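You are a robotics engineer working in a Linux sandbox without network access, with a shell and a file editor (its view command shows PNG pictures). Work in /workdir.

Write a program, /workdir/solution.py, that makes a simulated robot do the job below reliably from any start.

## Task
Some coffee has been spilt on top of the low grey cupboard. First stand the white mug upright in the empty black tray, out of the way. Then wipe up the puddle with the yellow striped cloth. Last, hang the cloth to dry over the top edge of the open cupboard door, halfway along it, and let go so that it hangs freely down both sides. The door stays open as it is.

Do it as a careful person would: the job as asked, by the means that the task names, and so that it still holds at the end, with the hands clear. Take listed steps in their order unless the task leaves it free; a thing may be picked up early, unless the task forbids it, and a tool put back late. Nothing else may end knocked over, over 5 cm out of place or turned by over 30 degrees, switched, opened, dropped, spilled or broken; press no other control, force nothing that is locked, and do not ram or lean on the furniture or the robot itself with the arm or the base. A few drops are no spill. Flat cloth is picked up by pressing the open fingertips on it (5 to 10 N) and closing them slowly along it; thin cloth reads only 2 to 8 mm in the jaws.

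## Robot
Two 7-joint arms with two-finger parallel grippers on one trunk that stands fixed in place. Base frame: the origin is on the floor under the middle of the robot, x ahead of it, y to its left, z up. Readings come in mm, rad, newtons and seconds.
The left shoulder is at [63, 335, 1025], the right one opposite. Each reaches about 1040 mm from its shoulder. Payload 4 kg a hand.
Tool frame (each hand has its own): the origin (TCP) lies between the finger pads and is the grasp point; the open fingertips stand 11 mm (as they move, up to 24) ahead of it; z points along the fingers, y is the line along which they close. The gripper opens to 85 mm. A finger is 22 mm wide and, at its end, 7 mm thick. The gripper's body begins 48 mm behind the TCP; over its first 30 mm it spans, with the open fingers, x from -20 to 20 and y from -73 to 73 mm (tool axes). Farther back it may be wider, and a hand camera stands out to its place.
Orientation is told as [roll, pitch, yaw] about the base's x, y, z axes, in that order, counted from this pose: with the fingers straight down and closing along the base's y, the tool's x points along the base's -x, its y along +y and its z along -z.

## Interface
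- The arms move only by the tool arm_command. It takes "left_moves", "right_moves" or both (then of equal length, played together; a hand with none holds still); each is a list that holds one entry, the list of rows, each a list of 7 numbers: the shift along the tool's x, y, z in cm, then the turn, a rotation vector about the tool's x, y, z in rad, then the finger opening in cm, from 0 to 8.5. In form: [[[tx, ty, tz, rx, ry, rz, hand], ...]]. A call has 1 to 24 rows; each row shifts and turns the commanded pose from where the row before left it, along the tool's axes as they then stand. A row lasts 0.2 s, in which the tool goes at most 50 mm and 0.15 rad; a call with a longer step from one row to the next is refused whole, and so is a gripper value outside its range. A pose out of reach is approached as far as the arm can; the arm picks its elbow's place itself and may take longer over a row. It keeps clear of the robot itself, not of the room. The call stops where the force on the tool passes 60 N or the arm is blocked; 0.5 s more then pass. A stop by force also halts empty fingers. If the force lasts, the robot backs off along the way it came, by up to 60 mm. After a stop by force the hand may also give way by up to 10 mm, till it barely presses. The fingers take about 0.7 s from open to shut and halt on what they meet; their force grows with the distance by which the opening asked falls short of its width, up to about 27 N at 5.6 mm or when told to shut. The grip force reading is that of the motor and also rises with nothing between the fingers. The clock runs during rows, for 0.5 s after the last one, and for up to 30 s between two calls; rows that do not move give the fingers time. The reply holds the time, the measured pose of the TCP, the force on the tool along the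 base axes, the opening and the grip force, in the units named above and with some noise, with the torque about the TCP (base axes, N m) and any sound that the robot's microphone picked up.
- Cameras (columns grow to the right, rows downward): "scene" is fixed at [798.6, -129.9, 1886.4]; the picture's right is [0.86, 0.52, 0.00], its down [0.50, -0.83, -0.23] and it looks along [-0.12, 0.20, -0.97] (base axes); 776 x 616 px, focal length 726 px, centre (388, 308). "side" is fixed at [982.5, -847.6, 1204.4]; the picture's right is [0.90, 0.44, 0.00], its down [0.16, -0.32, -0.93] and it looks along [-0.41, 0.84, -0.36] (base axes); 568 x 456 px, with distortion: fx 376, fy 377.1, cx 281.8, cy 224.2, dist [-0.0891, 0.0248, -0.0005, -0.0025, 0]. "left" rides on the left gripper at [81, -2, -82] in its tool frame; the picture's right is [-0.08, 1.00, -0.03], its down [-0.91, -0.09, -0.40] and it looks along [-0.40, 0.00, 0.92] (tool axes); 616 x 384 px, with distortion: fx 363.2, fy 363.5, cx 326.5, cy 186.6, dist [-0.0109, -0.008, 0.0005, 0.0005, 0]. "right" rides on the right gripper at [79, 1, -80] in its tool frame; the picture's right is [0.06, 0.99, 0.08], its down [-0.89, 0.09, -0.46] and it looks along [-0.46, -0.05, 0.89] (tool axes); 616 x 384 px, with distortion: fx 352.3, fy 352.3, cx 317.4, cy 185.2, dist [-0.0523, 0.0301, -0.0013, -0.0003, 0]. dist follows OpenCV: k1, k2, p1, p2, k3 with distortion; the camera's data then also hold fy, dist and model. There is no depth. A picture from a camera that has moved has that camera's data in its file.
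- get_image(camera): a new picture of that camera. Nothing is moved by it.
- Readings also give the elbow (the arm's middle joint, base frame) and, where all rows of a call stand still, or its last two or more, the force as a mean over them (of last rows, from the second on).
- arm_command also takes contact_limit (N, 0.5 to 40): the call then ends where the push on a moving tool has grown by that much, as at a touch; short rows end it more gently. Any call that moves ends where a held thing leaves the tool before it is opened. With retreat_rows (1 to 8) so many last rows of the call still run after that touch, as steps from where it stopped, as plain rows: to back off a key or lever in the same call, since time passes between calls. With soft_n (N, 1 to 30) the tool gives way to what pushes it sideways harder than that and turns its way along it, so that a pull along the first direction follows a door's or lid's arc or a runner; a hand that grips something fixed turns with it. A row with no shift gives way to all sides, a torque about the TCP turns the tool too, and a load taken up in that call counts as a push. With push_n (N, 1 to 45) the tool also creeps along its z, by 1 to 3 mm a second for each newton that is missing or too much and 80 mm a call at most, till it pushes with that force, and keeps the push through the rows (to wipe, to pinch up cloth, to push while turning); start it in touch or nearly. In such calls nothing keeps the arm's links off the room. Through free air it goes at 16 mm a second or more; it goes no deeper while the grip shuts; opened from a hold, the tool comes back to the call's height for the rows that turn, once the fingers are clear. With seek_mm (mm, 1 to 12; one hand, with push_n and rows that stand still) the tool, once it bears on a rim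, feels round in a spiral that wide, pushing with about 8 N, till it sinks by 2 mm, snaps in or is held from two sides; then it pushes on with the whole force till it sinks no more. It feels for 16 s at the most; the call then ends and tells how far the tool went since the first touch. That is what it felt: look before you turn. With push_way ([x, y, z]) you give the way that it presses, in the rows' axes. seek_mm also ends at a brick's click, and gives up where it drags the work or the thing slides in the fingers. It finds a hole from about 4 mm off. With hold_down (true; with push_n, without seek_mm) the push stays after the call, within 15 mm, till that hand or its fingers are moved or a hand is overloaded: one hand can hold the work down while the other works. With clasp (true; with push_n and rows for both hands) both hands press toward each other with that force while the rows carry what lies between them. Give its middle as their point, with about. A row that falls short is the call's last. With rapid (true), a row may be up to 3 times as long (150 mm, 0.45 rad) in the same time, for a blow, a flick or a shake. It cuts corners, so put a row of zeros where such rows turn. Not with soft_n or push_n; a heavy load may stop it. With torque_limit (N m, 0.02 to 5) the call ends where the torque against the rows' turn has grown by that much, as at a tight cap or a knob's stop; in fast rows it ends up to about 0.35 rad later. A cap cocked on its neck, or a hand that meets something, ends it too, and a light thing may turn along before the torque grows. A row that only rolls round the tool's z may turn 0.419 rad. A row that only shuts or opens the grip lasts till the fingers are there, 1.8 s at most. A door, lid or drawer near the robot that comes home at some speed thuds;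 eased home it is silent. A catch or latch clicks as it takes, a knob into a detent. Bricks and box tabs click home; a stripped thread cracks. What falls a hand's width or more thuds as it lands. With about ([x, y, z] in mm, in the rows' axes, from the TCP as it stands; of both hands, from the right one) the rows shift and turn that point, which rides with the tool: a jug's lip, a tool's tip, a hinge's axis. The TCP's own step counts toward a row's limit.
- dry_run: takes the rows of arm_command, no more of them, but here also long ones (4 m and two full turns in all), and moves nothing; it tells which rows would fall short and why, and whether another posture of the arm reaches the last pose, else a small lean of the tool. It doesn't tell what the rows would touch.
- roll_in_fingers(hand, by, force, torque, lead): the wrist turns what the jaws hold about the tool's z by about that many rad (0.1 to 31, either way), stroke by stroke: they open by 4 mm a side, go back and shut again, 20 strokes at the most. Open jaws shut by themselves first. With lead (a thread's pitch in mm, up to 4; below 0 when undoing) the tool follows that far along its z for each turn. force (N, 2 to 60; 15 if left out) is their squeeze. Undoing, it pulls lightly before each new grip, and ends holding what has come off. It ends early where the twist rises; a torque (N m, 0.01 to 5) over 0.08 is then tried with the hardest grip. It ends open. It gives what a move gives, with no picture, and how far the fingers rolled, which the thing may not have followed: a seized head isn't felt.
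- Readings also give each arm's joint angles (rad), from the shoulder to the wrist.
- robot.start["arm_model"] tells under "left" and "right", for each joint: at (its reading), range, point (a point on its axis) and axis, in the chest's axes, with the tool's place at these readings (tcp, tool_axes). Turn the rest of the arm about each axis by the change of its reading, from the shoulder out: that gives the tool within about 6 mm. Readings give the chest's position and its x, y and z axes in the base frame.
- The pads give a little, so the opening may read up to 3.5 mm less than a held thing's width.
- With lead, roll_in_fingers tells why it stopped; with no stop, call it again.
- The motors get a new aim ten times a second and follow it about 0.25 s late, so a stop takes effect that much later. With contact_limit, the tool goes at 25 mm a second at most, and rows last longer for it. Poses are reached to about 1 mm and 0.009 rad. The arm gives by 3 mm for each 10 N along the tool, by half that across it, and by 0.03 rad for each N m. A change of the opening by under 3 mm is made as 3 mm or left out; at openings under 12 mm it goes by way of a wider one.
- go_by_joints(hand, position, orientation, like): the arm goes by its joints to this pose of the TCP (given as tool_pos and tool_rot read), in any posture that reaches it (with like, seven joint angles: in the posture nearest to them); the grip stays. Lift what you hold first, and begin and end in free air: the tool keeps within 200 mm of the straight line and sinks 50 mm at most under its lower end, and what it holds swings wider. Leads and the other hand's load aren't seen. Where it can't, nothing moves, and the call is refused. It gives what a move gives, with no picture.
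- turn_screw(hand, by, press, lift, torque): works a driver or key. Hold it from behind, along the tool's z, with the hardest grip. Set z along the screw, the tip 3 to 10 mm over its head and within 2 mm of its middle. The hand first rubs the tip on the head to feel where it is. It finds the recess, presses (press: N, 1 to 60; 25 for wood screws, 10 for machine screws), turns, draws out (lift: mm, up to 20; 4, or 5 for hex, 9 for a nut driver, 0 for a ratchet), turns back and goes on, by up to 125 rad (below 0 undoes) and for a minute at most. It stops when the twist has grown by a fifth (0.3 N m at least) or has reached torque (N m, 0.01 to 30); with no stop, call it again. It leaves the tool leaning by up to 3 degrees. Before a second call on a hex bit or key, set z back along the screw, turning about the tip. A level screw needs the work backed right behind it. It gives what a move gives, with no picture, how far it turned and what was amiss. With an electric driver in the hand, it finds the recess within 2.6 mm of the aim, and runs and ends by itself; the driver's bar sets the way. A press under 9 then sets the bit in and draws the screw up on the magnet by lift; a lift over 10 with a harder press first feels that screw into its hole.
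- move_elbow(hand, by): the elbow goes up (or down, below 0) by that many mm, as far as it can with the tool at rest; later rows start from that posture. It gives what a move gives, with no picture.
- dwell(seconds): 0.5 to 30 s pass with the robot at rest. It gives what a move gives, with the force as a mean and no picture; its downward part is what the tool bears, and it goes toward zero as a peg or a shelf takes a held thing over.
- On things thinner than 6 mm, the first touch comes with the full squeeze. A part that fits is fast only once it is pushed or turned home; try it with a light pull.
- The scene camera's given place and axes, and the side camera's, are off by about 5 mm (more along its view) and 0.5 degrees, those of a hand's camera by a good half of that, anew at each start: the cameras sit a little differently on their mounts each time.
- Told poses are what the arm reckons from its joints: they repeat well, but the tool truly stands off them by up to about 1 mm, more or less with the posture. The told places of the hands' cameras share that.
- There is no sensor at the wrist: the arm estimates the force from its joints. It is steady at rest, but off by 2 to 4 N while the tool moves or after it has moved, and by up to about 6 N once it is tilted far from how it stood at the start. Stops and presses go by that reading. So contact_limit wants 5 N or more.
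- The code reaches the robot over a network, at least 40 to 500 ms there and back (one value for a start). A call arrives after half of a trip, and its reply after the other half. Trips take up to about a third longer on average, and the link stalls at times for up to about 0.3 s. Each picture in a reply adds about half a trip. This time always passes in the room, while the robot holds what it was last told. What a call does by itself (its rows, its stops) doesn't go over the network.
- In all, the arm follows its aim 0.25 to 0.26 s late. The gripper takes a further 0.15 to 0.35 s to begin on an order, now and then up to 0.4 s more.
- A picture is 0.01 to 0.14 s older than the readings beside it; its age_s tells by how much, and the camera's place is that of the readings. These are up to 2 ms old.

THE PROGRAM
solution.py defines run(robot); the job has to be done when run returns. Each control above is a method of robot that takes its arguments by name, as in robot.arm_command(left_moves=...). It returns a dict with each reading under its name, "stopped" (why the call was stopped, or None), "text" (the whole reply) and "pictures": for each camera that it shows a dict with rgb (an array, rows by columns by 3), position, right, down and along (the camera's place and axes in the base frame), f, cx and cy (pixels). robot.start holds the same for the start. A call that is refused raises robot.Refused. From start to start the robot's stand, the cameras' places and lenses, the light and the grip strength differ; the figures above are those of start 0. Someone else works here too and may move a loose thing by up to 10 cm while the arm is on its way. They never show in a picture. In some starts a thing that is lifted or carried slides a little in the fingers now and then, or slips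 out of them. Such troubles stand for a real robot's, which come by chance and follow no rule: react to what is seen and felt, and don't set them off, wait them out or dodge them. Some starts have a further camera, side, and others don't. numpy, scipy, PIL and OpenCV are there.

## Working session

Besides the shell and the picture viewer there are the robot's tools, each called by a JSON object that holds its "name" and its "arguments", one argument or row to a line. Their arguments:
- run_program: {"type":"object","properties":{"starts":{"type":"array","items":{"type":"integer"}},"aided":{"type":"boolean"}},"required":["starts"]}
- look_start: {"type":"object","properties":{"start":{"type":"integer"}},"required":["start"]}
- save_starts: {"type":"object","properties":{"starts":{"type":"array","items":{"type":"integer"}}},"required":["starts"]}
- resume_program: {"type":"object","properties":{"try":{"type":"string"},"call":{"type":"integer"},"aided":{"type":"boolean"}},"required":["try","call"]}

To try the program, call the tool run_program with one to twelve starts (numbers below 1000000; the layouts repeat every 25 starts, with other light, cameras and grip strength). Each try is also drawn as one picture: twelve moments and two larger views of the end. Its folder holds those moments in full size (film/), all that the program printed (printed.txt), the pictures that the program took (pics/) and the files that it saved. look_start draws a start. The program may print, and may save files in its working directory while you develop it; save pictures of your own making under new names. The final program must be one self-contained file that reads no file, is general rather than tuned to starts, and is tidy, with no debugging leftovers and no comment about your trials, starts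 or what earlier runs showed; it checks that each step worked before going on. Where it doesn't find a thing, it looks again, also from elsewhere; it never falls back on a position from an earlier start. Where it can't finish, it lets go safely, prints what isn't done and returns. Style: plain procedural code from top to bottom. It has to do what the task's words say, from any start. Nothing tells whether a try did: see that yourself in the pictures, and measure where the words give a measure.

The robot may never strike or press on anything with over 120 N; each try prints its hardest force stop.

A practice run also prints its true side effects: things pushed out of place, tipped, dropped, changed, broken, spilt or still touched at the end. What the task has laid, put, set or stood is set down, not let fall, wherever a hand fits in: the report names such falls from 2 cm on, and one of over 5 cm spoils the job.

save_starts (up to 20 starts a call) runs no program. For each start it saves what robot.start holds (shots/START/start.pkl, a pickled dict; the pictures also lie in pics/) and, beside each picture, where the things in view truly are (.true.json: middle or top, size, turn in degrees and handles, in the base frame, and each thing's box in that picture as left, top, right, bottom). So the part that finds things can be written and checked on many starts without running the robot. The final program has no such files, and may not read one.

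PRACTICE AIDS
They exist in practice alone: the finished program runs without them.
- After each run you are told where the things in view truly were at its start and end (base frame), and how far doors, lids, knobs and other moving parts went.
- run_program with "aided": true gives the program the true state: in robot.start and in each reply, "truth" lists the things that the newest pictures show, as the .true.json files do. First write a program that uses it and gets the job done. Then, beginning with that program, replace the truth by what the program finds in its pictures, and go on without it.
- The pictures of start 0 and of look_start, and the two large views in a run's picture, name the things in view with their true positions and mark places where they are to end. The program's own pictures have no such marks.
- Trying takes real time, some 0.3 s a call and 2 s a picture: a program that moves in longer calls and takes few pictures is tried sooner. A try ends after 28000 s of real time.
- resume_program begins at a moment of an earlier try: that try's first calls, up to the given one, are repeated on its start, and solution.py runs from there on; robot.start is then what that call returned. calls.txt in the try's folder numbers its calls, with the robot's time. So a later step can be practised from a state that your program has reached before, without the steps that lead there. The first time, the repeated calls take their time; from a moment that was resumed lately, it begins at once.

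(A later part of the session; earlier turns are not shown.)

```bash
cd /workdir && cat > tmp/chk4.py <<'EOF'
import sys; sys.path.insert(0,'/workdir')
exec(open('/workdir/dev.py').read())
d='/workdir/runs/054_start310023/pics/'
fs=[f for f in sorted(glob.glob(d+'*.png')) if '/000_' not in f]
sc=loadp(fs[0]); ims=[]
c=find_cloth(sc,np.array([750,0,748.]),900); print(c['middle'],find_front([sc],c['middle']))
for pair in (fs[1:3],fs[3:5]):
    pics=[loadp(f) for f in pair]
    z=top_height(*pics,c['middle'])
    cloth=max([find_cloth(p,at_height(c['middle'],z)) for p in pics],key=lambda f:len(f['points']))
    puddle=find_puddle(pics,cloth); front=find_front(pics,cloth['middle'])
    aim=(puddle['middle'] if puddle else np.array([480,540,z]))+70*front['inward']
    tray=find_tray(pics,front,aim); print(LAST); mug=find_mug(pics,aim+95*UP,400)
    print(z,puddle,front,tray,mug,sep='\n')
    polys=[[front['point']+t*left_of(front['inward']) for t in np.arange(-300,600,30)]]
    if tray: polys.append([tray['middle']+(tray['half']*s)@tray['axes'] for s in ((1,1),(1,-1),(-1,-1),(-1,1))])
    if mug: polys.append([mug[0]+mug[1]*way(a) for a in np.arange(0,6.3,0.2)])
    if puddle: polys.append([puddle['middle']+puddle['radius']*way(a) for a in np.arange(0,6.3,0.2)])
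    ims+=[show(p,polys) for p in pics]
mont(ims,'/workdir/tmp/m1.png',2,760,[f[-14:] for f in fs[1:7]])
EOF
python3 tmp/chk4.py
```

```text
[694.35409399 397.39257131 748.        ] {'point': array([279.2390761 , 415.27473902, 748.        ]), 'inward': array([ 0.99907345, -0.04303771,  0.        ])}
[]
745.0
None
{'point': array([648.43366586, 423.57721023, 745.        ]), 'inward': array([ 0.81078474, -0.58534443,  0.        ])}
None
(array([577.18215672, 631.65110529, 833.97635829]), 39.34105494629809)
[]
744.0
{'middle': array([448.22876558, 500.61324675, 744.        ]), 'radius': 30.767088012247143}
{'point': array([543.7597468 , 235.32838867, 744.        ]), 'inward': array([0.69815523, 0.71594642, 0.        ])}
{'middle': array([500.3958392 , 639.69092028, 779.        ]), 'axes': array([[ 0.64651266,  0.76290325,  0.        ],
       [-0.76290325,  0.64651266,  0.        ]]), 'half': array([150., 110.])}
(array([576.04581092, 631.69956195, 833.61236101]), 39.49110356469558)
```

View /workdir/tmp/m1.png

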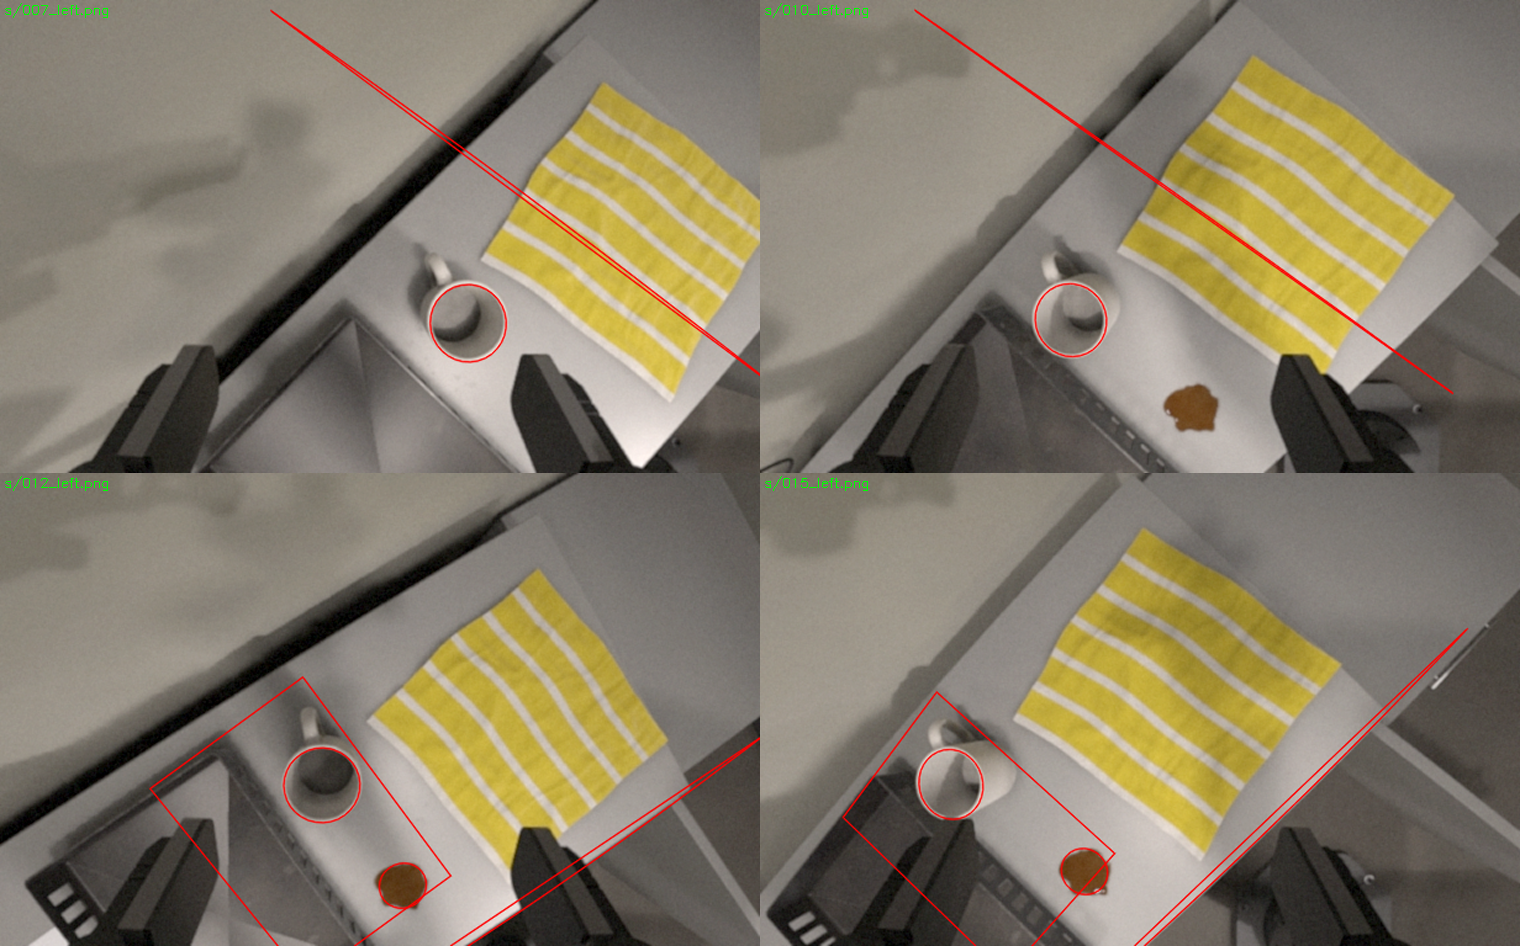

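```bash
cd /workdir && nproc; cp -r src tmp/src_054; grep -n "def find_front" -A52 src/b_vision.py | grep -n "log("; cat > tmp/stat.py <<'EOF'
import os; os.environ['OMP_NUM_THREADS']=os.environ['OPENBLAS_NUM_THREADS']='1'
import sys; sys.path=['/workdir']+[p for p in sys.path if not p.endswith('/tmp')]
exec(open('/workdir/dev.py').read())
cv2.setNumThreads(1)
import re,pickle,multiprocessing as mp
src=open('/workdir/src/b_vision.py').read()
def variant(name,new,*reps):
    s=src[src.index('def '+name+'('):]; s=s[:s.index('\n\n\n')].replace('def '+name,'def '+new).replace('return best[1]','return best')
    for a,b in reps: assert a in s; s=s.replace(a,b)
    exec(s,globals())
variant('find_front','f0')
variant('find_front','f1',('(pics, inside)','(pics, inside, pts)'),('        k = int','        r = (pts - inside) @ inward\n        score[(depths[3:] > r.min() + 30) | (depths[3:] < r.max() - 450)] = 0\n        k = int'))
variant('find_tray','t0',('best = 0.25','best = 0.0'))
def one(d):
    fs=[f for f in sorted(glob.glob(d+'pics/*.png')) if '/000_' not in f]
    if len(fs)<6 or 'scene' not in fs[0] or int(fs[0].split('/')[-1][:3])>8: return None
    try:
        sc=loadp(fs[0]); c=find_cloth(sc,np.array([750,0,748.]),900)
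        o=dict(d=d[14:-1],l=int(re.search(r'start(\d+)',d)[1])%25)
        o['s0']=f0([sc],c['middle']); o['s1']=f1([sc],c['middle'],c['points'])
        for n in (1,3):
            pics=[loadp(f) for f in fs[n:n+2]]
            z=top_height(*pics,c['middle'])
            cloth=max([find_cloth(p,at_height(c['middle'],z)) for p in pics],key=lambda f:len(f['points']))
            puddle=find_puddle(pics,cloth)
            if puddle: break
        o['n']=n; o['p0']=f0(pics,cloth['middle']); o['p1']=f1(pics,cloth['middle'],cloth['points']); front=o['p1'][1]
        dep=depth_on_top(front,cloth['points']); o['dep']=dep.min(),dep.max()
        o['tray']=t0(pics,front,puddle['middle']+70*front['inward']); o['out']=outside_tray(o['tray'][1],puddle['middle'])
        k=next((i for i,f in enumerate(fs) if i>4 and 'scene' in f),None)
        if k: o['tray2']=t0([loadp(f) for f in fs[k-2:k]],front,puddle['middle']+70*front['inward'])
        return o
    except Exception as e: return dict(d=d,err=repr(e))
ds=[d for r in ('030','031','032','037','044','045','046','048','049','053','054') for d in sorted(glob.glob(f'/workdir/runs/{r}_*/'))]
with mp.Pool(min(os.cpu_count(),8)) as P: R=[r for r in P.map(one,ds,1) if r]
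pickle.dump(R,open('/workdir/tmp/stat.pkl','wb')); print(len(R))
EOF
mv tmp/stat.py tmp/stat1.py; time python3 tmp/stat1.py
```

```text
2
98
real	2m7.422s
user	3m56.626s
sys	0m2.301s
```

```bash
cd /workdir && cat > tmp/stat2.py <<'EOF'
import pickle,numpy as np
R=pickle.load(open('/workdir/tmp/stat.pkl','rb'))
print([r for r in R if 'err' in r]); R=[r for r in R if 'err' not in r]
ang=lambda b: np.nan if b[1] is None else np.degrees(np.arctan2(*b[1]['inward'][1::-1]))
for r in R:
    ref=np.median([ang(q['p1']) for q in R if q['l']==r['l']]); tm=np.median([q['tray'][1]['middle'] for q in R if q['l']==r['l']],0)
    e=[ang(r[k])-ref for k in ('s0','s1','p0','p1')]; te=np.linalg.norm(r['tray'][1]['middle']-tm)
    r['dd']=np.linalg.norm(r['tray'][1]['middle']-r['tray2'][1]['middle']) if 'tray2' in r and r['tray2'][1] else np.nan
    if not np.abs(e).max()<4 or te>20 or r['n']>1 or r['dd']>20 or r['tray'][0]<0.4: print(r['d'],r['n'],np.round(e),round(te),'score %.2f %.2f'%(r['tray'][0],r.get('tray2',[0])[0]),'dd',np.round(r['dd']),'out',round(r['out']))
P=lambda v: np.round(np.nanpercentile(v,[0,1,5,50,95,99,100]),2)
print('tray',P([r['tray'][0] for r in R])); print('tray2',P([r['tray2'][0] for r in R if 'tray2' in r])); print('out',P([r['out'] for r in R])); print('dd',P([r['dd'] for r in R]))
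print('dep',P([r['dep'][0] for r in R]),P([r['dep'][1] for r in R])); print('s1',P([r['s1'][0] for r in R]),'p1',P([r['p1'][0] for r in R]))
EOF
python3 tmp/stat2.py
```

```text
[]
031_start76 3 [-0. -0.  0.  0.] 179 score 0.21 0.00 dd nan out 135
044_start132 3 [-47.  -3.  -1.  -1.] 176 score 0.23 0.66 dd 181.0 out -20
054_start310023 3 [-47.  -0.   1.   1.] 164 score 0.25 0.25 dd 0.0 out -10
tray [0.21 0.23 0.51 0.75 0.9  0.93 0.95]
tray2 [0.25 0.46 0.64 0.75 0.93 0.95 0.99]
out [-20.   -10.47  65.12  80.12  90.    91.34 134.83]
dd [  0.     0.     0.     2.74   7.31  39.87 180.82]
dep [34.61 34.95 35.59 38.79 41.62 43.45 58.98] [376.8  378.35 380.71 386.51 392.23 394.4  395.15]
s1 [0.31 0.33 0.36 0.56 0.79 0.82 0.84] p1 [0.31 0.35 0.42 0.53 0.66 0.73 0.77]
```

```bash
cd /workdir && grep -n "def stand_mug" -A30 src/c_steps.py | grep -n "log("; cat > tmp/e.py <<'EOF'
import sys; sys.path.insert(0,'/workdir')
from ed import *
B.rep('''def find_front(pics, inside):
    """The top's front edge, between a place on the top and the robot: a point of it and the way inward."""
    depths = np.arange(-420, 0, 3.0)
''','''def find_front(pics, cloth):
    """The top's front edge, which passes close before the whole cloth: a point of it and the way inward."""
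    inside, depths = cloth["middle"], np.arange(-420, 0, 3.0)
''')
B.rep('''        score[inside @ inward + depths[3:] < PLATE_FRONT + 80] = 0
''','''        covered = (cloth["points"] - inside) @ inward
        score[(depths[3:] > covered.min() + 30) | (depths[3:] < covered.max() - 450)] = 0
        score[inside @ inward + depths[3:] < PLATE_FRONT + 80] = 0
''')
B.rep('''    best = 0.25, None
''','''    best = 0.38, None
''')
C.rep('find_front([pic], cloth["middle"])','find_front([pic], cloth)')
C.rep('find_front(pics, cloth["middle"])','find_front(pics, cloth)')
C.rep('''    radius, misses = 39.0, 0
''','''    radius, misses, top["tray"] = 39.0, 0, None
''')
C.rep('''        if tray and upright and outside_tray(tray, upright[0]) < -upright[1] - 10:
            top["tray"] = tray
            return True
''','''        inside = tray and upright and outside_tray(tray, upright[0]) < -upright[1] - 10
        # The tray's place counts once two looks agree on it.
        agreed = tray and top["tray"] and apart(tray["middle"], top["tray"]["middle"]) < 30
        top["tray"] = tray or top["tray"]
        if inside and agreed:
            return True
''')
C.rep('''        if tray and upright:
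''','''        if tray and upright and not inside:
''')
EOF
python3 tmp/e.py && python3 final.py && python3 -c "import solution" && cp solution.py tmp/final6.py && md5sum solution.py; diff tmp/final5.py solution.py; awk 'length>120' solution.py | wc -l
```

```text
10:268-        log("tray", tray and tray["middle"], "mug", upright)
20d875ebd1a86a548955db06c4d725c4  solution.py
375,377c375,377
< def find_front(pics, inside):
<     """The top's front edge, between a place on the top and the robot: a point of it and the way inward."""
<     depths = np.arange(-420, 0, 3.0)
---
> def find_front(pics, cloth):
>     """The top's front edge, which passes close before the whole cloth: a point of it and the way inward."""
>     inside, depths = cloth["middle"], np.arange(-420, 0, 3.0)
388a389,390
>         covered = (cloth["points"] - inside) @ inward
>         score[(depths[3:] > covered.min() + 30) | (depths[3:] < covered.max() - 450)] = 0
403c405
<     best = 0.25, None
---
>     best = 0.38, None
685c687
<             front = find_front([pic], cloth["middle"])
---
>             front = find_front([pic], cloth)
702c704
<             front = puddle and find_front(pics, cloth["middle"])
---
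>             front = puddle and find_front(pics, cloth)
904c906
<     radius, misses = 39.0, 0
---
>     radius, misses, top["tray"] = 39.0, 0, None
909,910c911,915
<         if tray and upright and outside_tray(tray, upright[0]) < -upright[1] - 10:
<             top["tray"] = tray
---
>         inside = tray and upright and outside_tray(tray, upright[0]) < -upright[1] - 10
>         # The tray's place counts once two looks agree on it.
>         agreed = tray and top["tray"] and apart(tray["middle"], top["tray"]["middle"]) < 30
>         top["tray"] = tray or top["tray"]
>         if inside and agreed:
914c919
<         if tray and upright:
---
>         if tray and upright and not inside:
0
```

{"name": "run_program", "arguments": {
  "starts": [310023,132,76,5004]
}}

```text
start 310023: the program ran to its end; ended at 246 s after 86 calls; force stops 0; side effects: none; picture: runs/055_start310023/film.png
truly, at the start (base frame, mm): mug middle [595.0, 642.0, 787.0], turned 27.0 degrees; tray top [357.0, 714.0, 742.0], turned -43.0 degrees; dish cloth middle [685.0, 390.0, 738.0], its own corners [[466.0, 353.0, 738.0], [714.0, 178.0, 739.0], [894.0, 423.0, 738.0], [646.0, 598.0, 738.0]], 100% lying open; letter tray middle [357.0, 714.0, 772.0], turned -43.0 degrees
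truly, at the end (base frame, mm): mug middle [363.0, 735.0, 791.0], turned 52.0 degrees; tray top [357.0, 714.0, 742.0], turned -43.0 degrees; dish cloth middle [487.0, -71.0, 663.0], its own corners [[446.0, -100.0, 545.0], [488.0, -113.0, 674.0], [473.0, -131.0, 552.0], [499.0, -75.0, 636.0]], 11% lying open; letter tray middle [357.0, 714.0, 772.0], turned -43.0 degrees; smeared printout middle [112.0, 893.0, 738.0], its own corners [[-65.0, 852.0, 738.0], [92.0, 712.0, 738.0], [290.0, 934.0, 738.0], [133.0, 1073.0, 738.0]], 100% lying open
truly, parts that move: right low cupboard door turns from 0 (shut) to 108 (open) degrees: 96.6 at the start, 96.6 to 96.6 on the way, 96.6 at the end
All three steps are done.

start 132: the program ran to its end; ended at 237 s after 86 calls; force stops 0; side effects: none; picture: runs/055_start132/film.png
truly, at the start (base frame, mm): mug middle [520.0, 676.0, 788.0], turned 58.0 degrees; tray top [273.0, 749.0, 744.0], turned -42.0 degrees; dish cloth middle [603.0, 427.0, 740.0], its own corners [[385.0, 389.0, 741.0], [633.0, 216.0, 741.0], [811.0, 462.0, 741.0], [563.0, 635.0, 741.0]], 100% lying open; letter tray middle [273.0, 749.0, 774.0], turned -42.0 degrees
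truly, at the end (base frame, mm): mug middle [264.0, 778.0, 792.0], turned 89.0 degrees; tray top [273.0, 749.0, 744.0], turned -42.0 degrees; dish cloth middle [387.0, -14.0, 662.0], its own corners [[337.0, -24.0, 532.0], [385.0, -51.0, 656.0], [354.0, -73.0, 543.0], [393.0, -40.0, 652.0]], 11% lying open; letter tray middle [273.0, 749.0, 774.0], turned -42.0 degrees; smeared printout middle [27.0, 927.0, 740.0], its own corners [[-150.0, 885.0, 740.0], [8.0, 746.0, 740.0], [204.0, 969.0, 740.0], [47.0, 1107.0, 740.0]], 100% lying open
truly, parts that move: right low cupboard door turns from 0 (shut) to 108 (open) degrees: 90 at the start, 90 to 90 on the way, 90 at the end
All three steps are done.

start 76: the program ran to its end; ended at 280 s after 86 calls; force stops 0; side effects: none; picture: runs/055_start76/film.png
truly, at the start (base frame, mm): mug middle [499.0, 639.0, 775.0], turned 64.0 degrees; tray top [272.0, 704.0, 729.0], turned -39.0 degrees; dish cloth middle [623.0, 404.0, 725.0], its own corners [[407.0, 352.0, 726.0], [666.0, 195.0, 726.0], [828.0, 453.0, 726.0], [569.0, 609.0, 726.0]], 100% lying open; letter tray middle [272.0, 704.0, 756.0], turned -39.0 degrees
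truly, at the end (base frame, mm): mug middle [255.0, 732.0, 778.0], turned 95.0 degrees; tray top [272.0, 704.0, 729.0], turned -39.0 degrees; dish cloth middle [433.0, -55.0, 647.0], its own corners [[378.0, -81.0, 534.0], [460.0, -83.0, 636.0], [408.0, -133.0, 530.0], [476.0, -65.0, 631.0]], 14% lying open; letter tray middle [272.0, 704.0, 756.0], turned -39.0 degrees; smeared printout middle [16.0, 865.0, 725.0], its own corners [[-158.0, 812.0, 725.0], [8.0, 684.0, 725.0], [189.0, 919.0, 725.0], [23.0, 1047.0, 725.0]], 100% lying open
truly, parts that move: right low cupboard door turns from 0 (shut) to 108 (open) degrees: 90 at the start, 90 to 90 on the way, 90 at the end
All three steps are done.

start 5004: the program ran to its end; ended at 230 s after 78 calls; force stops 0; side effects: none; picture: runs/055_start5004/film.png
truly, at the start (base frame, mm): mug middle [850.0, -59.0, 775.0], turned 8.0 degrees; tray top [748.0, 170.0, 729.0], turned -90.0 degrees; dish cloth middle [736.0, -291.0, 725.0], its own corners [[559.0, -157.0, 726.0], [601.0, -457.0, 726.0], [903.0, -420.0, 726.0], [861.0, -121.0, 726.0]], 100% lying open; letter tray middle [748.0, 170.0, 755.0], turned -90.0 degrees
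truly, at the end (base frame, mm): mug middle [751.0, 174.0, 778.0], turned 27.0 degrees; tray top [748.0, 170.0, 729.0], turned -90.0 degrees; dish cloth middle [280.0, -504.0, 650.0], its own corners [[230.0, -566.0, 534.0], [292.0, -439.0, 656.0], [231.0, -488.0, 536.0], [238.0, -470.0, 653.0]], 17% lying open
truly, parts that move: right low cupboard door turns from 0 (shut) to 108 (open) degrees: 107.2 at the start, 107.2 to 107.2 on the way, 107.2 at the end; top drawer unit drawer slides from 0 (shut) to 455 (open) mm: 0 at the start, 0 to 0 on the way, 0 at the end
All three steps are done.
```

```bash
cd /workdir && md5sum solution.py
```

```text
20d875ebd1a86a548955db06c4d725c4  solution.py
```

{"name": "run_program", "arguments": {
  "starts": [400023,410007,420005,430014,440019,450021,460020,470013,480000,490022,500012,510001]
}}

```text
start 400023: the program ran to its end; ended at 265 s after 86 calls; force stops 0; side effects: none; picture: runs/056_start400023/film.png
truly, at the start (base frame, mm): mug middle [595.0, 642.0, 787.0], turned 27.0 degrees; tray top [357.0, 714.0, 742.0], turned -43.0 degrees; dish cloth middle [685.0, 390.0, 738.0], its own corners [[466.0, 353.0, 738.0], [714.0, 178.0, 739.0], [894.0, 423.0, 738.0], [646.0, 598.0, 738.0]], 100% lying open; letter tray middle [357.0, 714.0, 772.0], turned -43.0 degrees
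truly, at the end (base frame, mm): mug middle [362.0, 739.0, 791.0], turned 50.0 degrees; tray top [357.0, 714.0, 742.0], turned -43.0 degrees; dish cloth middle [488.0, -72.0, 660.0], its own corners [[444.0, -103.0, 544.0], [503.0, -88.0, 645.0], [488.0, -132.0, 538.0], [514.0, -66.0, 644.0]], 13% lying open; letter tray middle [357.0, 714.0, 772.0], turned -43.0 degrees; smeared printout middle [112.0, 893.0, 738.0], its own corners [[-65.0, 852.0, 738.0], [92.0, 712.0, 738.0], [290.0, 934.0, 738.0], [133.0, 1073.0, 738.0]], 100% lying open
truly, parts that move: right low cupboard door turns from 0 (shut) to 108 (open) degrees: 96.6 at the start, 96.6 to 96.6 on the way, 96.6 at the end
All three steps are done.

start 410007: the program ran to its end; ended at 253 s after 87 calls; force stops 0; side effects: none; picture: runs/056_start410007/film.png
truly, at the start (base frame, mm): mug middle [520.0, 676.0, 788.0], turned 58.0 degrees; dish cloth middle [603.0, 427.0, 740.0], its own corners [[385.0, 389.0, 741.0], [633.0, 216.0, 741.0], [811.0, 462.0, 741.0], [563.0, 635.0, 741.0]], 100% lying open; letter tray middle [273.0, 749.0, 774.0], turned -42.0 degrees
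truly, at the end (base frame, mm): mug middle [267.0, 773.0, 792.0], turned 88.0 degrees; dish cloth middle [385.0, -16.0, 660.0], its own corners [[331.0, -22.0, 548.0], [432.0, -33.0, 669.0], [408.0, -13.0, 520.0], [395.0, -69.0, 639.0]], 8% lying open; letter tray middle [273.0, 749.0, 774.0], turned -42.0 degrees; smeared printout middle [27.0, 927.0, 740.0], its own corners [[-150.0, 885.0, 740.0], [8.0, 746.0, 740.0], [204.0, 969.0, 740.0], [47.0, 1107.0, 740.0]], 100% lying open
truly, parts that move: right low cupboard door turns from 0 (shut) to 108 (open) degrees: 90 at the start, 90 to 90 on the way, 90 at the end
All three steps are done.

start 420005: the program ran to its end; ended at 244 s after 84 calls; force stops 0; side effects: none; picture: runs/056_start420005/film.png
truly, at the start (base frame, mm): mug middle [933.0, 9.0, 777.0], turned 0.0 degrees; tray top [819.0, 231.0, 737.0], turned -88.0 degrees; dish cloth middle [822.0, -230.0, 733.0], its own corners [[641.0, -102.0, 733.0], [693.0, -400.0, 734.0], [993.0, -354.0, 733.0], [942.0, -56.0, 733.0]], 100% lying open; letter tray middle [819.0, 231.0, 766.0], turned -88.0 degrees
truly, at the end (base frame, mm): mug middle [827.0, 237.0, 781.0], turned 4.0 degrees; tray top [819.0, 231.0, 737.0], turned -88.0 degrees; dish cloth middle [365.0, -442.0, 657.0], its own corners [[318.0, -494.0, 546.0], [367.0, -401.0, 646.0], [268.0, -421.0, 550.0], [356.0, -402.0, 648.0]], 14% lying open; copier power button middle [611.0, 795.0, 1026.0], slid to -0.0 (shut 0.0, open 2.0)
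truly, parts that move: copier power button slides from 0 (shut) to 2 (open) mm: -0 at the start, -0 to -0 on the way, -0 at the end; right low cupboard door turns from 0 (shut) to 108 (open) degrees: 104.4 at the start, 104.4 to 104.4 on the way, 104.4 at the end; top drawer unit drawer slides from 0 (shut) to 455 (open) mm: 0 at the start, 0 to 0 on the way, 0 at the end
All three steps are done.

start 430014: the program ran to its end; ended at 260 s after 77 calls; force stops 0; side effects: none; picture: runs/056_start430014/film.png
truly, at the start (base frame, mm): mug middle [790.0, -105.0, 783.0], turned 9.0 degrees; tray top [694.0, 104.0, 740.0], turned -89.0 degrees; dish cloth middle [685.0, -357.0, 737.0], its own corners [[507.0, -223.0, 737.0], [551.0, -523.0, 738.0], [852.0, -485.0, 737.0], [809.0, -186.0, 737.0]], 100% lying open; letter tray middle [694.0, 104.0, 767.0], turned -89.0 degrees
truly, at the end (base frame, mm): mug middle [701.0, 120.0, 786.0], turned 29.0 degrees; dish cloth middle [250.0, -490.0, 655.0], its own corners [[213.0, -518.0, 539.0], [158.0, -458.0, 668.0], [297.0, -460.0, 523.0], [253.0, -431.0, 657.0]], 11% lying open; copier power button middle [502.0, 674.0, 1030.0], slid to -0.0 (shut 0.0, open 2.0)
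truly, parts that move: copier power button slides from 0 (shut) to 2 (open) mm: -0 at the start, -0 to -0 on the way, -0 at the end; right low cupboard door turns from 0 (shut) to 108 (open) degrees: 90 at the start, 90 to 90 on the way, 90 at the end; top drawer unit drawer slides from 0 (shut) to 455 (open) mm: 0 at the start, 0 to 0 on the way, 0 at the end
All three steps are done.

start 440019: the program ran to its end; ended at 230 s after 93 calls; force stops 0; side effects: none; picture: runs/056_start440019/film.png
truly, at the start (base frame, mm): mug middle [482.0, 643.0, 778.0], turned 43.0 degrees; tray top [249.0, 701.0, 737.0], turned -36.0 degrees; dish cloth middle [612.0, 416.0, 734.0], its own corners [[398.0, 355.0, 734.0], [664.0, 209.0, 735.0], [815.0, 473.0, 734.0], [549.0, 618.0, 734.0]], 100% lying open; letter tray middle [249.0, 701.0, 764.0], turned -36.0 degrees
truly, at the end (base frame, mm): mug middle [252.0, 717.0, 781.0], turned 67.0 degrees; tray top [249.0, 701.0, 737.0], turned -36.0 degrees; dish cloth middle [500.0, -79.0, 657.0], its own corners [[456.0, -119.0, 535.0], [517.0, -103.0, 646.0], [500.0, -154.0, 545.0], [519.0, -97.0, 632.0]], 12% lying open; letter tray middle [249.0, 701.0, 764.0], turned -36.0 degrees; smeared printout middle [-15.0, 851.0, 734.0], its own corners [[-186.0, 791.0, 734.0], [-14.0, 669.0, 734.0], [157.0, 912.0, 734.0], [-15.0, 1033.0, 734.0]], 100% lying open
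truly, parts that move: right low cupboard door turns from 0 (shut) to 108 (open) degrees: 104.2 at the start, 104.2 to 104.2 on the way, 104.2 at the end
All three steps are done.

start 450021: the program ran to its end; ended at 288 s after 86 calls; force stops 0; side effects: none; picture: runs/056_start450021/film.png
truly, at the start (base frame, mm): mug middle [616.0, 579.0, 782.0], turned 42.0 degrees; tray top [400.0, 669.0, 740.0], turned -48.0 degrees; dish cloth middle [697.0, 316.0, 736.0], its own corners [[475.0, 300.0, 737.0], [705.0, 103.0, 737.0], [907.0, 330.0, 737.0], [678.0, 527.0, 737.0]], 100% lying open; letter tray middle [400.0, 669.0, 771.0], turned -48.0 degrees
truly, at the end (base frame, mm): mug middle [402.0, 689.0, 787.0], turned 68.0 degrees; tray top [400.0, 669.0, 740.0], turned -48.0 degrees; dish cloth middle [453.0, -113.0, 656.0], its own corners [[416.0, -122.0, 543.0], [448.0, -138.0, 629.0], [428.0, -167.0, 524.0], [459.0, -124.0, 621.0]], 14% lying open; letter tray middle [400.0, 669.0, 771.0], turned -48.0 degrees; smeared printout middle [174.0, 871.0, 736.0], its own corners [[-7.0, 847.0, 736.0], [136.0, 693.0, 736.0], [354.0, 895.0, 736.0], [211.0, 1049.0, 736.0]], 100% lying open
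truly, parts that move: right low cupboard door turns from 0 (shut) to 108 (open) degrees: 93.4 at the start, 93.4 to 93.4 on the way, 93.4 at the end
All three steps are done.

start 460020: the program ran to its end; ended at 276 s after 93 calls; force stops 0; side effects: none; picture: runs/056_start460020/film.png
truly, at the start (base frame, mm): mug middle [1018.0, 167.0, 768.0], turned 5.0 degrees; tray top [917.0, 382.0, 725.0], turned -86.0 degrees; dish cloth middle [933.0, -78.0, 722.0], its own corners [[748.0, 45.0, 722.0], [808.0, -252.0, 722.0], [1107.0, -197.0, 722.0], [1047.0, 99.0, 722.0]], 100% lying open
truly, at the end (base frame, mm): mug middle [914.0, 405.0, 772.0], turned 24.0 degrees; tray top [917.0, 382.0, 725.0], turned -86.0 degrees; dish cloth middle [475.0, -321.0, 639.0], its own corners [[447.0, -310.0, 523.0], [443.0, -361.0, 632.0], [503.0, -330.0, 497.0], [440.0, -338.0, 611.0]], 8% lying open
truly, parts that move: right low cupboard door turns from 0 (shut) to 108 (open) degrees: 105 at the start, 105 to 105 on the way, 105 at the end
All three steps are done.

start 470013: the program ran to its end; ended at 234 s after 86 calls; force stops 0; side effects: none; picture: runs/056_start470013/film.png
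truly, at the start (base frame, mm): mug middle [1011.0, 166.0, 782.0], turned -9.0 degrees; tray top [893.0, 386.0, 742.0], turned -84.0 degrees; dish cloth middle [928.0, -73.0, 738.0], its own corners [[739.0, 42.0, 739.0], [811.0, -252.0, 739.0], [1108.0, -185.0, 739.0], [1035.0, 109.0, 739.0]], 100% lying open; letter tray middle [893.0, 386.0, 771.0], turned -84.0 degrees
truly, at the end (base frame, mm): mug middle [892.0, 394.0, 786.0], turned 2.0 degrees; tray top [893.0, 386.0, 742.0], turned -84.0 degrees; dish cloth middle [458.0, -226.0, 653.0], its own corners [[432.0, -199.0, 539.0], [396.0, -239.0, 650.0], [430.0, -248.0, 516.0], [387.0, -223.0, 619.0]], 9% lying open
truly, parts that move: right low cupboard door turns from 0 (shut) to 108 (open) degrees: 81.7 at the start, 81.7 to 81.7 on the way, 81.7 at the end
All three steps are done.

start 480000: the program ran to its end; ended at 266 s after 88 calls; force stops 0; side effects: none; picture: runs/056_start480000/film.png
truly, at the start (base frame, mm): mug middle [1006.0, 141.0, 776.0], turned 12.0 degrees; tray top [885.0, 358.0, 731.0], turned -87.0 degrees; dish cloth middle [897.0, -103.0, 727.0], its own corners [[714.0, 22.0, 728.0], [771.0, -275.0, 728.0], [1071.0, -224.0, 728.0], [1013.0, 73.0, 728.0]], 100% lying open
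truly, at the end (base frame, mm): mug middle [878.0, 373.0, 779.0], turned 24.0 degrees; dish cloth middle [421.0, -221.0, 645.0], its own corners [[434.0, -177.0, 525.0], [419.0, -227.0, 623.0], [465.0, -268.0, 510.0], [436.0, -237.0, 623.0]], 13% lying open
truly, parts that move: right low cupboard door turns from 0 (shut) to 108 (open) degrees: 80.4 at the start, 80.4 to 80.4 on the way, 80.4 at the end
All three steps are done.

start 490022: the program ran to its end; ended at 242 s after 86 calls; force stops 0; side effects: none; picture: runs/056_start490022/film.png
truly, at the start (base frame, mm): mug middle [527.0, 648.0, 769.0], turned 61.0 degrees; tray top [283.0, 697.0, 728.0], turned -38.0 degrees; dish cloth middle [635.0, 400.0, 725.0], its own corners [[420.0, 346.0, 725.0], [680.0, 191.0, 725.0], [840.0, 450.0, 725.0], [580.0, 604.0, 725.0]], 100% lying open; letter tray middle [283.0, 697.0, 755.0], turned -38.0 degrees
truly, at the end (base frame, mm): mug middle [280.0, 707.0, 772.0], turned 89.0 degrees; tray top [283.0, 697.0, 728.0], turned -38.0 degrees; dish cloth middle [471.0, -81.0, 643.0], its own corners [[432.0, -100.0, 524.0], [476.0, -79.0, 628.0], [497.0, -90.0, 513.0], [455.0, -112.0, 600.0]], 9% lying open; letter tray middle [283.0, 697.0, 755.0], turned -38.0 degrees; smeared printout middle [24.0, 856.0, 724.0], its own corners [[-149.0, 801.0, 725.0], [18.0, 674.0, 725.0], [198.0, 911.0, 724.0], [30.0, 1038.0, 724.0]], 100% lying open
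truly, parts that move: right low cupboard door turns from 0 (shut) to 108 (open) degrees: 96.1 at the start, 96.1 to 96.1 on the way, 96.1 at the end
All three steps are done.

start 500012: the program ran to its end; ended at 261 s after 84 calls; force stops 0; side effects: none; picture: runs/056_start500012/film.png
truly, at the start (base frame, mm): mug middle [852.0, -125.0, 783.0], turned 0.0 degrees; tray top [767.0, 92.0, 737.0], turned -93.0 degrees; dish cloth middle [725.0, -367.0, 733.0], its own corners [[557.0, -221.0, 733.0], [579.0, -523.0, 734.0], [882.0, -507.0, 733.0], [860.0, -205.0, 733.0]], 100% lying open
truly, at the end (base frame, mm): mug middle [781.0, 108.0, 787.0], turned 17.0 degrees; dish cloth middle [253.0, -494.0, 652.0], its own corners [[222.0, -531.0, 526.0], [200.0, -488.0, 627.0], [224.0, -449.0, 538.0], [185.0, -488.0, 633.0]], 12% lying open
truly, parts that move: right low cupboard door turns from 0 (shut) to 108 (open) degrees: 96.6 at the start, 96.6 to 96.6 on the way, 96.6 at the end; top drawer unit drawer slides from 0 (shut) to 455 (open) mm: 0 at the start, 0 to 0 on the way, 0 at the end
All three steps are done.

start 510001: the program ran to its end; ended at 273 s after 86 calls; force stops 0; side effects: none; picture: runs/056_start510001/film.png
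truly, at the start (base frame, mm): mug middle [499.0, 639.0, 775.0], turned 64.0 degrees; tray top [273.0, 704.0, 729.0], turned -39.0 degrees; dish cloth middle [623.0, 404.0, 725.0], its own corners [[407.0, 352.0, 726.0], [666.0, 195.0, 726.0], [828.0, 452.0, 726.0], [569.0, 609.0, 726.0]], 100% lying open; letter tray middle [273.0, 704.0, 756.0], turned -39.0 degrees
truly, at the end (base frame, mm): mug middle [263.0, 719.0, 778.0], turned 97.0 degrees; tray top [273.0, 704.0, 729.0], turned -39.0 degrees; dish cloth middle [434.0, -54.0, 647.0], its own corners [[382.0, -81.0, 537.0], [439.0, -96.0, 636.0], [402.0, -115.0, 523.0], [457.0, -68.0, 617.0]], 12% lying open; letter tray middle [273.0, 704.0, 756.0], turned -39.0 degrees; smeared printout middle [16.0, 865.0, 725.0], its own corners [[-158.0, 812.0, 725.0], [8.0, 684.0, 725.0], [190.0, 919.0, 725.0], [23.0, 1047.0, 725.0]], 100% lying open
truly, parts that move: right low cupboard door turns from 0 (shut) to 108 (open) degrees: 90 at the start, 90 to 90 on the way, 90 at the end
All three steps are done.
```

```bash
cd /workdir && md5sum solution.py; cat > tmp/fin.py <<'EOF'
import sys; sys.path.insert(0,'/workdir')
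exec(open('/workdir/dev.py').read())
import re
fs2=[];ls=[];es=[];el=[]
for r in sorted(glob.glob('/workdir/runs/05[56]_*')):
    ps=[f for f in sorted(glob.glob(r+'/pics/*.png')) if '/000_' not in f]; s=r.split('start')[-1]
    fs2+=ps[-2:]; ls+=[s]*2
    es.append(sorted(glob.glob(r+'/film/*.png'))[-1]); el.append(s)
    sc=loadp(ps[0]); c=find_cloth(sc,np.array([750,0,748.]),900); pics=[loadp(f) for f in ps[1:3]]
    z=top_height(*pics,c['middle']); cloth=max([find_cloth(p,at_height(c['middle'],z)) for p in pics],key=lambda f:len(f['points'])); front=find_front(pics,cloth)
    k=next(i for i,f in enumerate(ps) if i>4 and 'scene' in f)
    dp=[loadp(f) for f in ps[k+1:k+3]]
    st=find_strip(loadp(ps[k]),front,z-25,cloth['middle'],700)
    door=find_door(dp,front,st[0] if st else at_height((dp[0]['position']+dp[1]['position'])/2,z))
    parts=None
    if door:
        own=left_of(-door['along'])*SIDE[ps[-2].split('_')[-1][:-4]]
        parts=[np.round(hanging_part(loadp(g),door,o)).tolist() for g,o in zip(ps[-2:],(own,-own))]
    print(s,''.join(f.split('_')[-1][0] for f in ps),door and np.round(door['middle']),parts)
mont(fs2,'/workdir/tmp/m2.png',8,240,ls); mont([cv2.imread(e)[:,55:-55] for e in es],'/workdir/tmp/m3.png',4,440,el)
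EOF
python3 tmp/fin.py; grep -n "#" solution.py | grep -v -- "-----"
```

```text
20d875ebd1a86a548955db06c4d725c4  solution.py
132 slllllllslllllllrlr [381. -14. 709.] [[183.0, -1.0], [171.0, 6.0]]
310023 slllllllsrrlllllrlr [485. -72. 709.] [[168.0, -4.0], [180.0, 7.0]]
5004 sllrrrrrsrrrrrrlrl [ 267. -510.  698.] [[183.0, -9.0], [153.0, -3.0]]
76 slllllllsrrlllllrlr [430. -55. 698.] [[171.0, 2.0], [183.0, 12.0]]
400023 slllllllsrrlllllrlr [479. -75. 713.] [[174.0, -4.0], [192.0, 3.0]]
410007 slllllllsrrlllllrlr [380. -15. 714.] [[165.0, -6.0], [177.0, 7.0]]
420005 slllllllsrrrrrrrlrl [ 361. -452.  706.] [[177.0, -7.0], [189.0, 25.0]]
430014 srrrrrrrsrrrrrrlrl [ 208. -498.  708.] [[168.0, -42.0], [198.0, -52.0]]
440019 sllllllllllsrrlllllrlr [493. -81. 706.] [[168.0, -9.0], [192.0, 13.0]]
450021 slllllllsrrlllllrlr [ 439. -113.  711.] [[168.0, 1.0], [216.0, -8.0]]
460020 slllllllsrrllllsllslrlr [ 478. -316.  698.] [[177.0, 1.0], [192.0, -2.0]]
470013 slllllllsrrlllllrlr [ 468. -217.  710.] [[144.0, 5.0], [204.0, 2.0]]
480000 slllllllsrrlllllrlr [ 433. -210.  706.] [[207.0, 6.0], [237.0, 7.0]]
490022 slllllllsrrlllllrlr [472. -74. 702.] [[162.0, 1.0], [189.0, 6.0]]
500012 srrrrrrrsrrrrrrrlrl [ 237. -504.  706.] [[174.0, -10.0], [207.0, -11.0]]
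510001 slllllllsrrlllllrlr [432. -53. 698.] [[159.0, -4.0], [183.0, 5.0]]
21:# The robot's own measures.
28:# Points on the open hand in tool axes, along the edges of its fingers, its body and its camera.
34:# How the mug and the cloth are taken.
38:# The newest readings, the opening last asked of each hand, and each hand camera's seat on its tool.
912:        # The tray's place counts once two looks agree on it.
982:    # Aimed like this, the corner beside the puddle shows between the fingers.
1119:    # The cloth hangs on the camera's side of the fingers, and it has to keep off the robot's plate.
1123:    # Its corners stand out sideways, so it is lowered well clear of both the door's edge and the plate.
1133:    # The hand leans off the door on its way down, as far as the elbow can fold.
```

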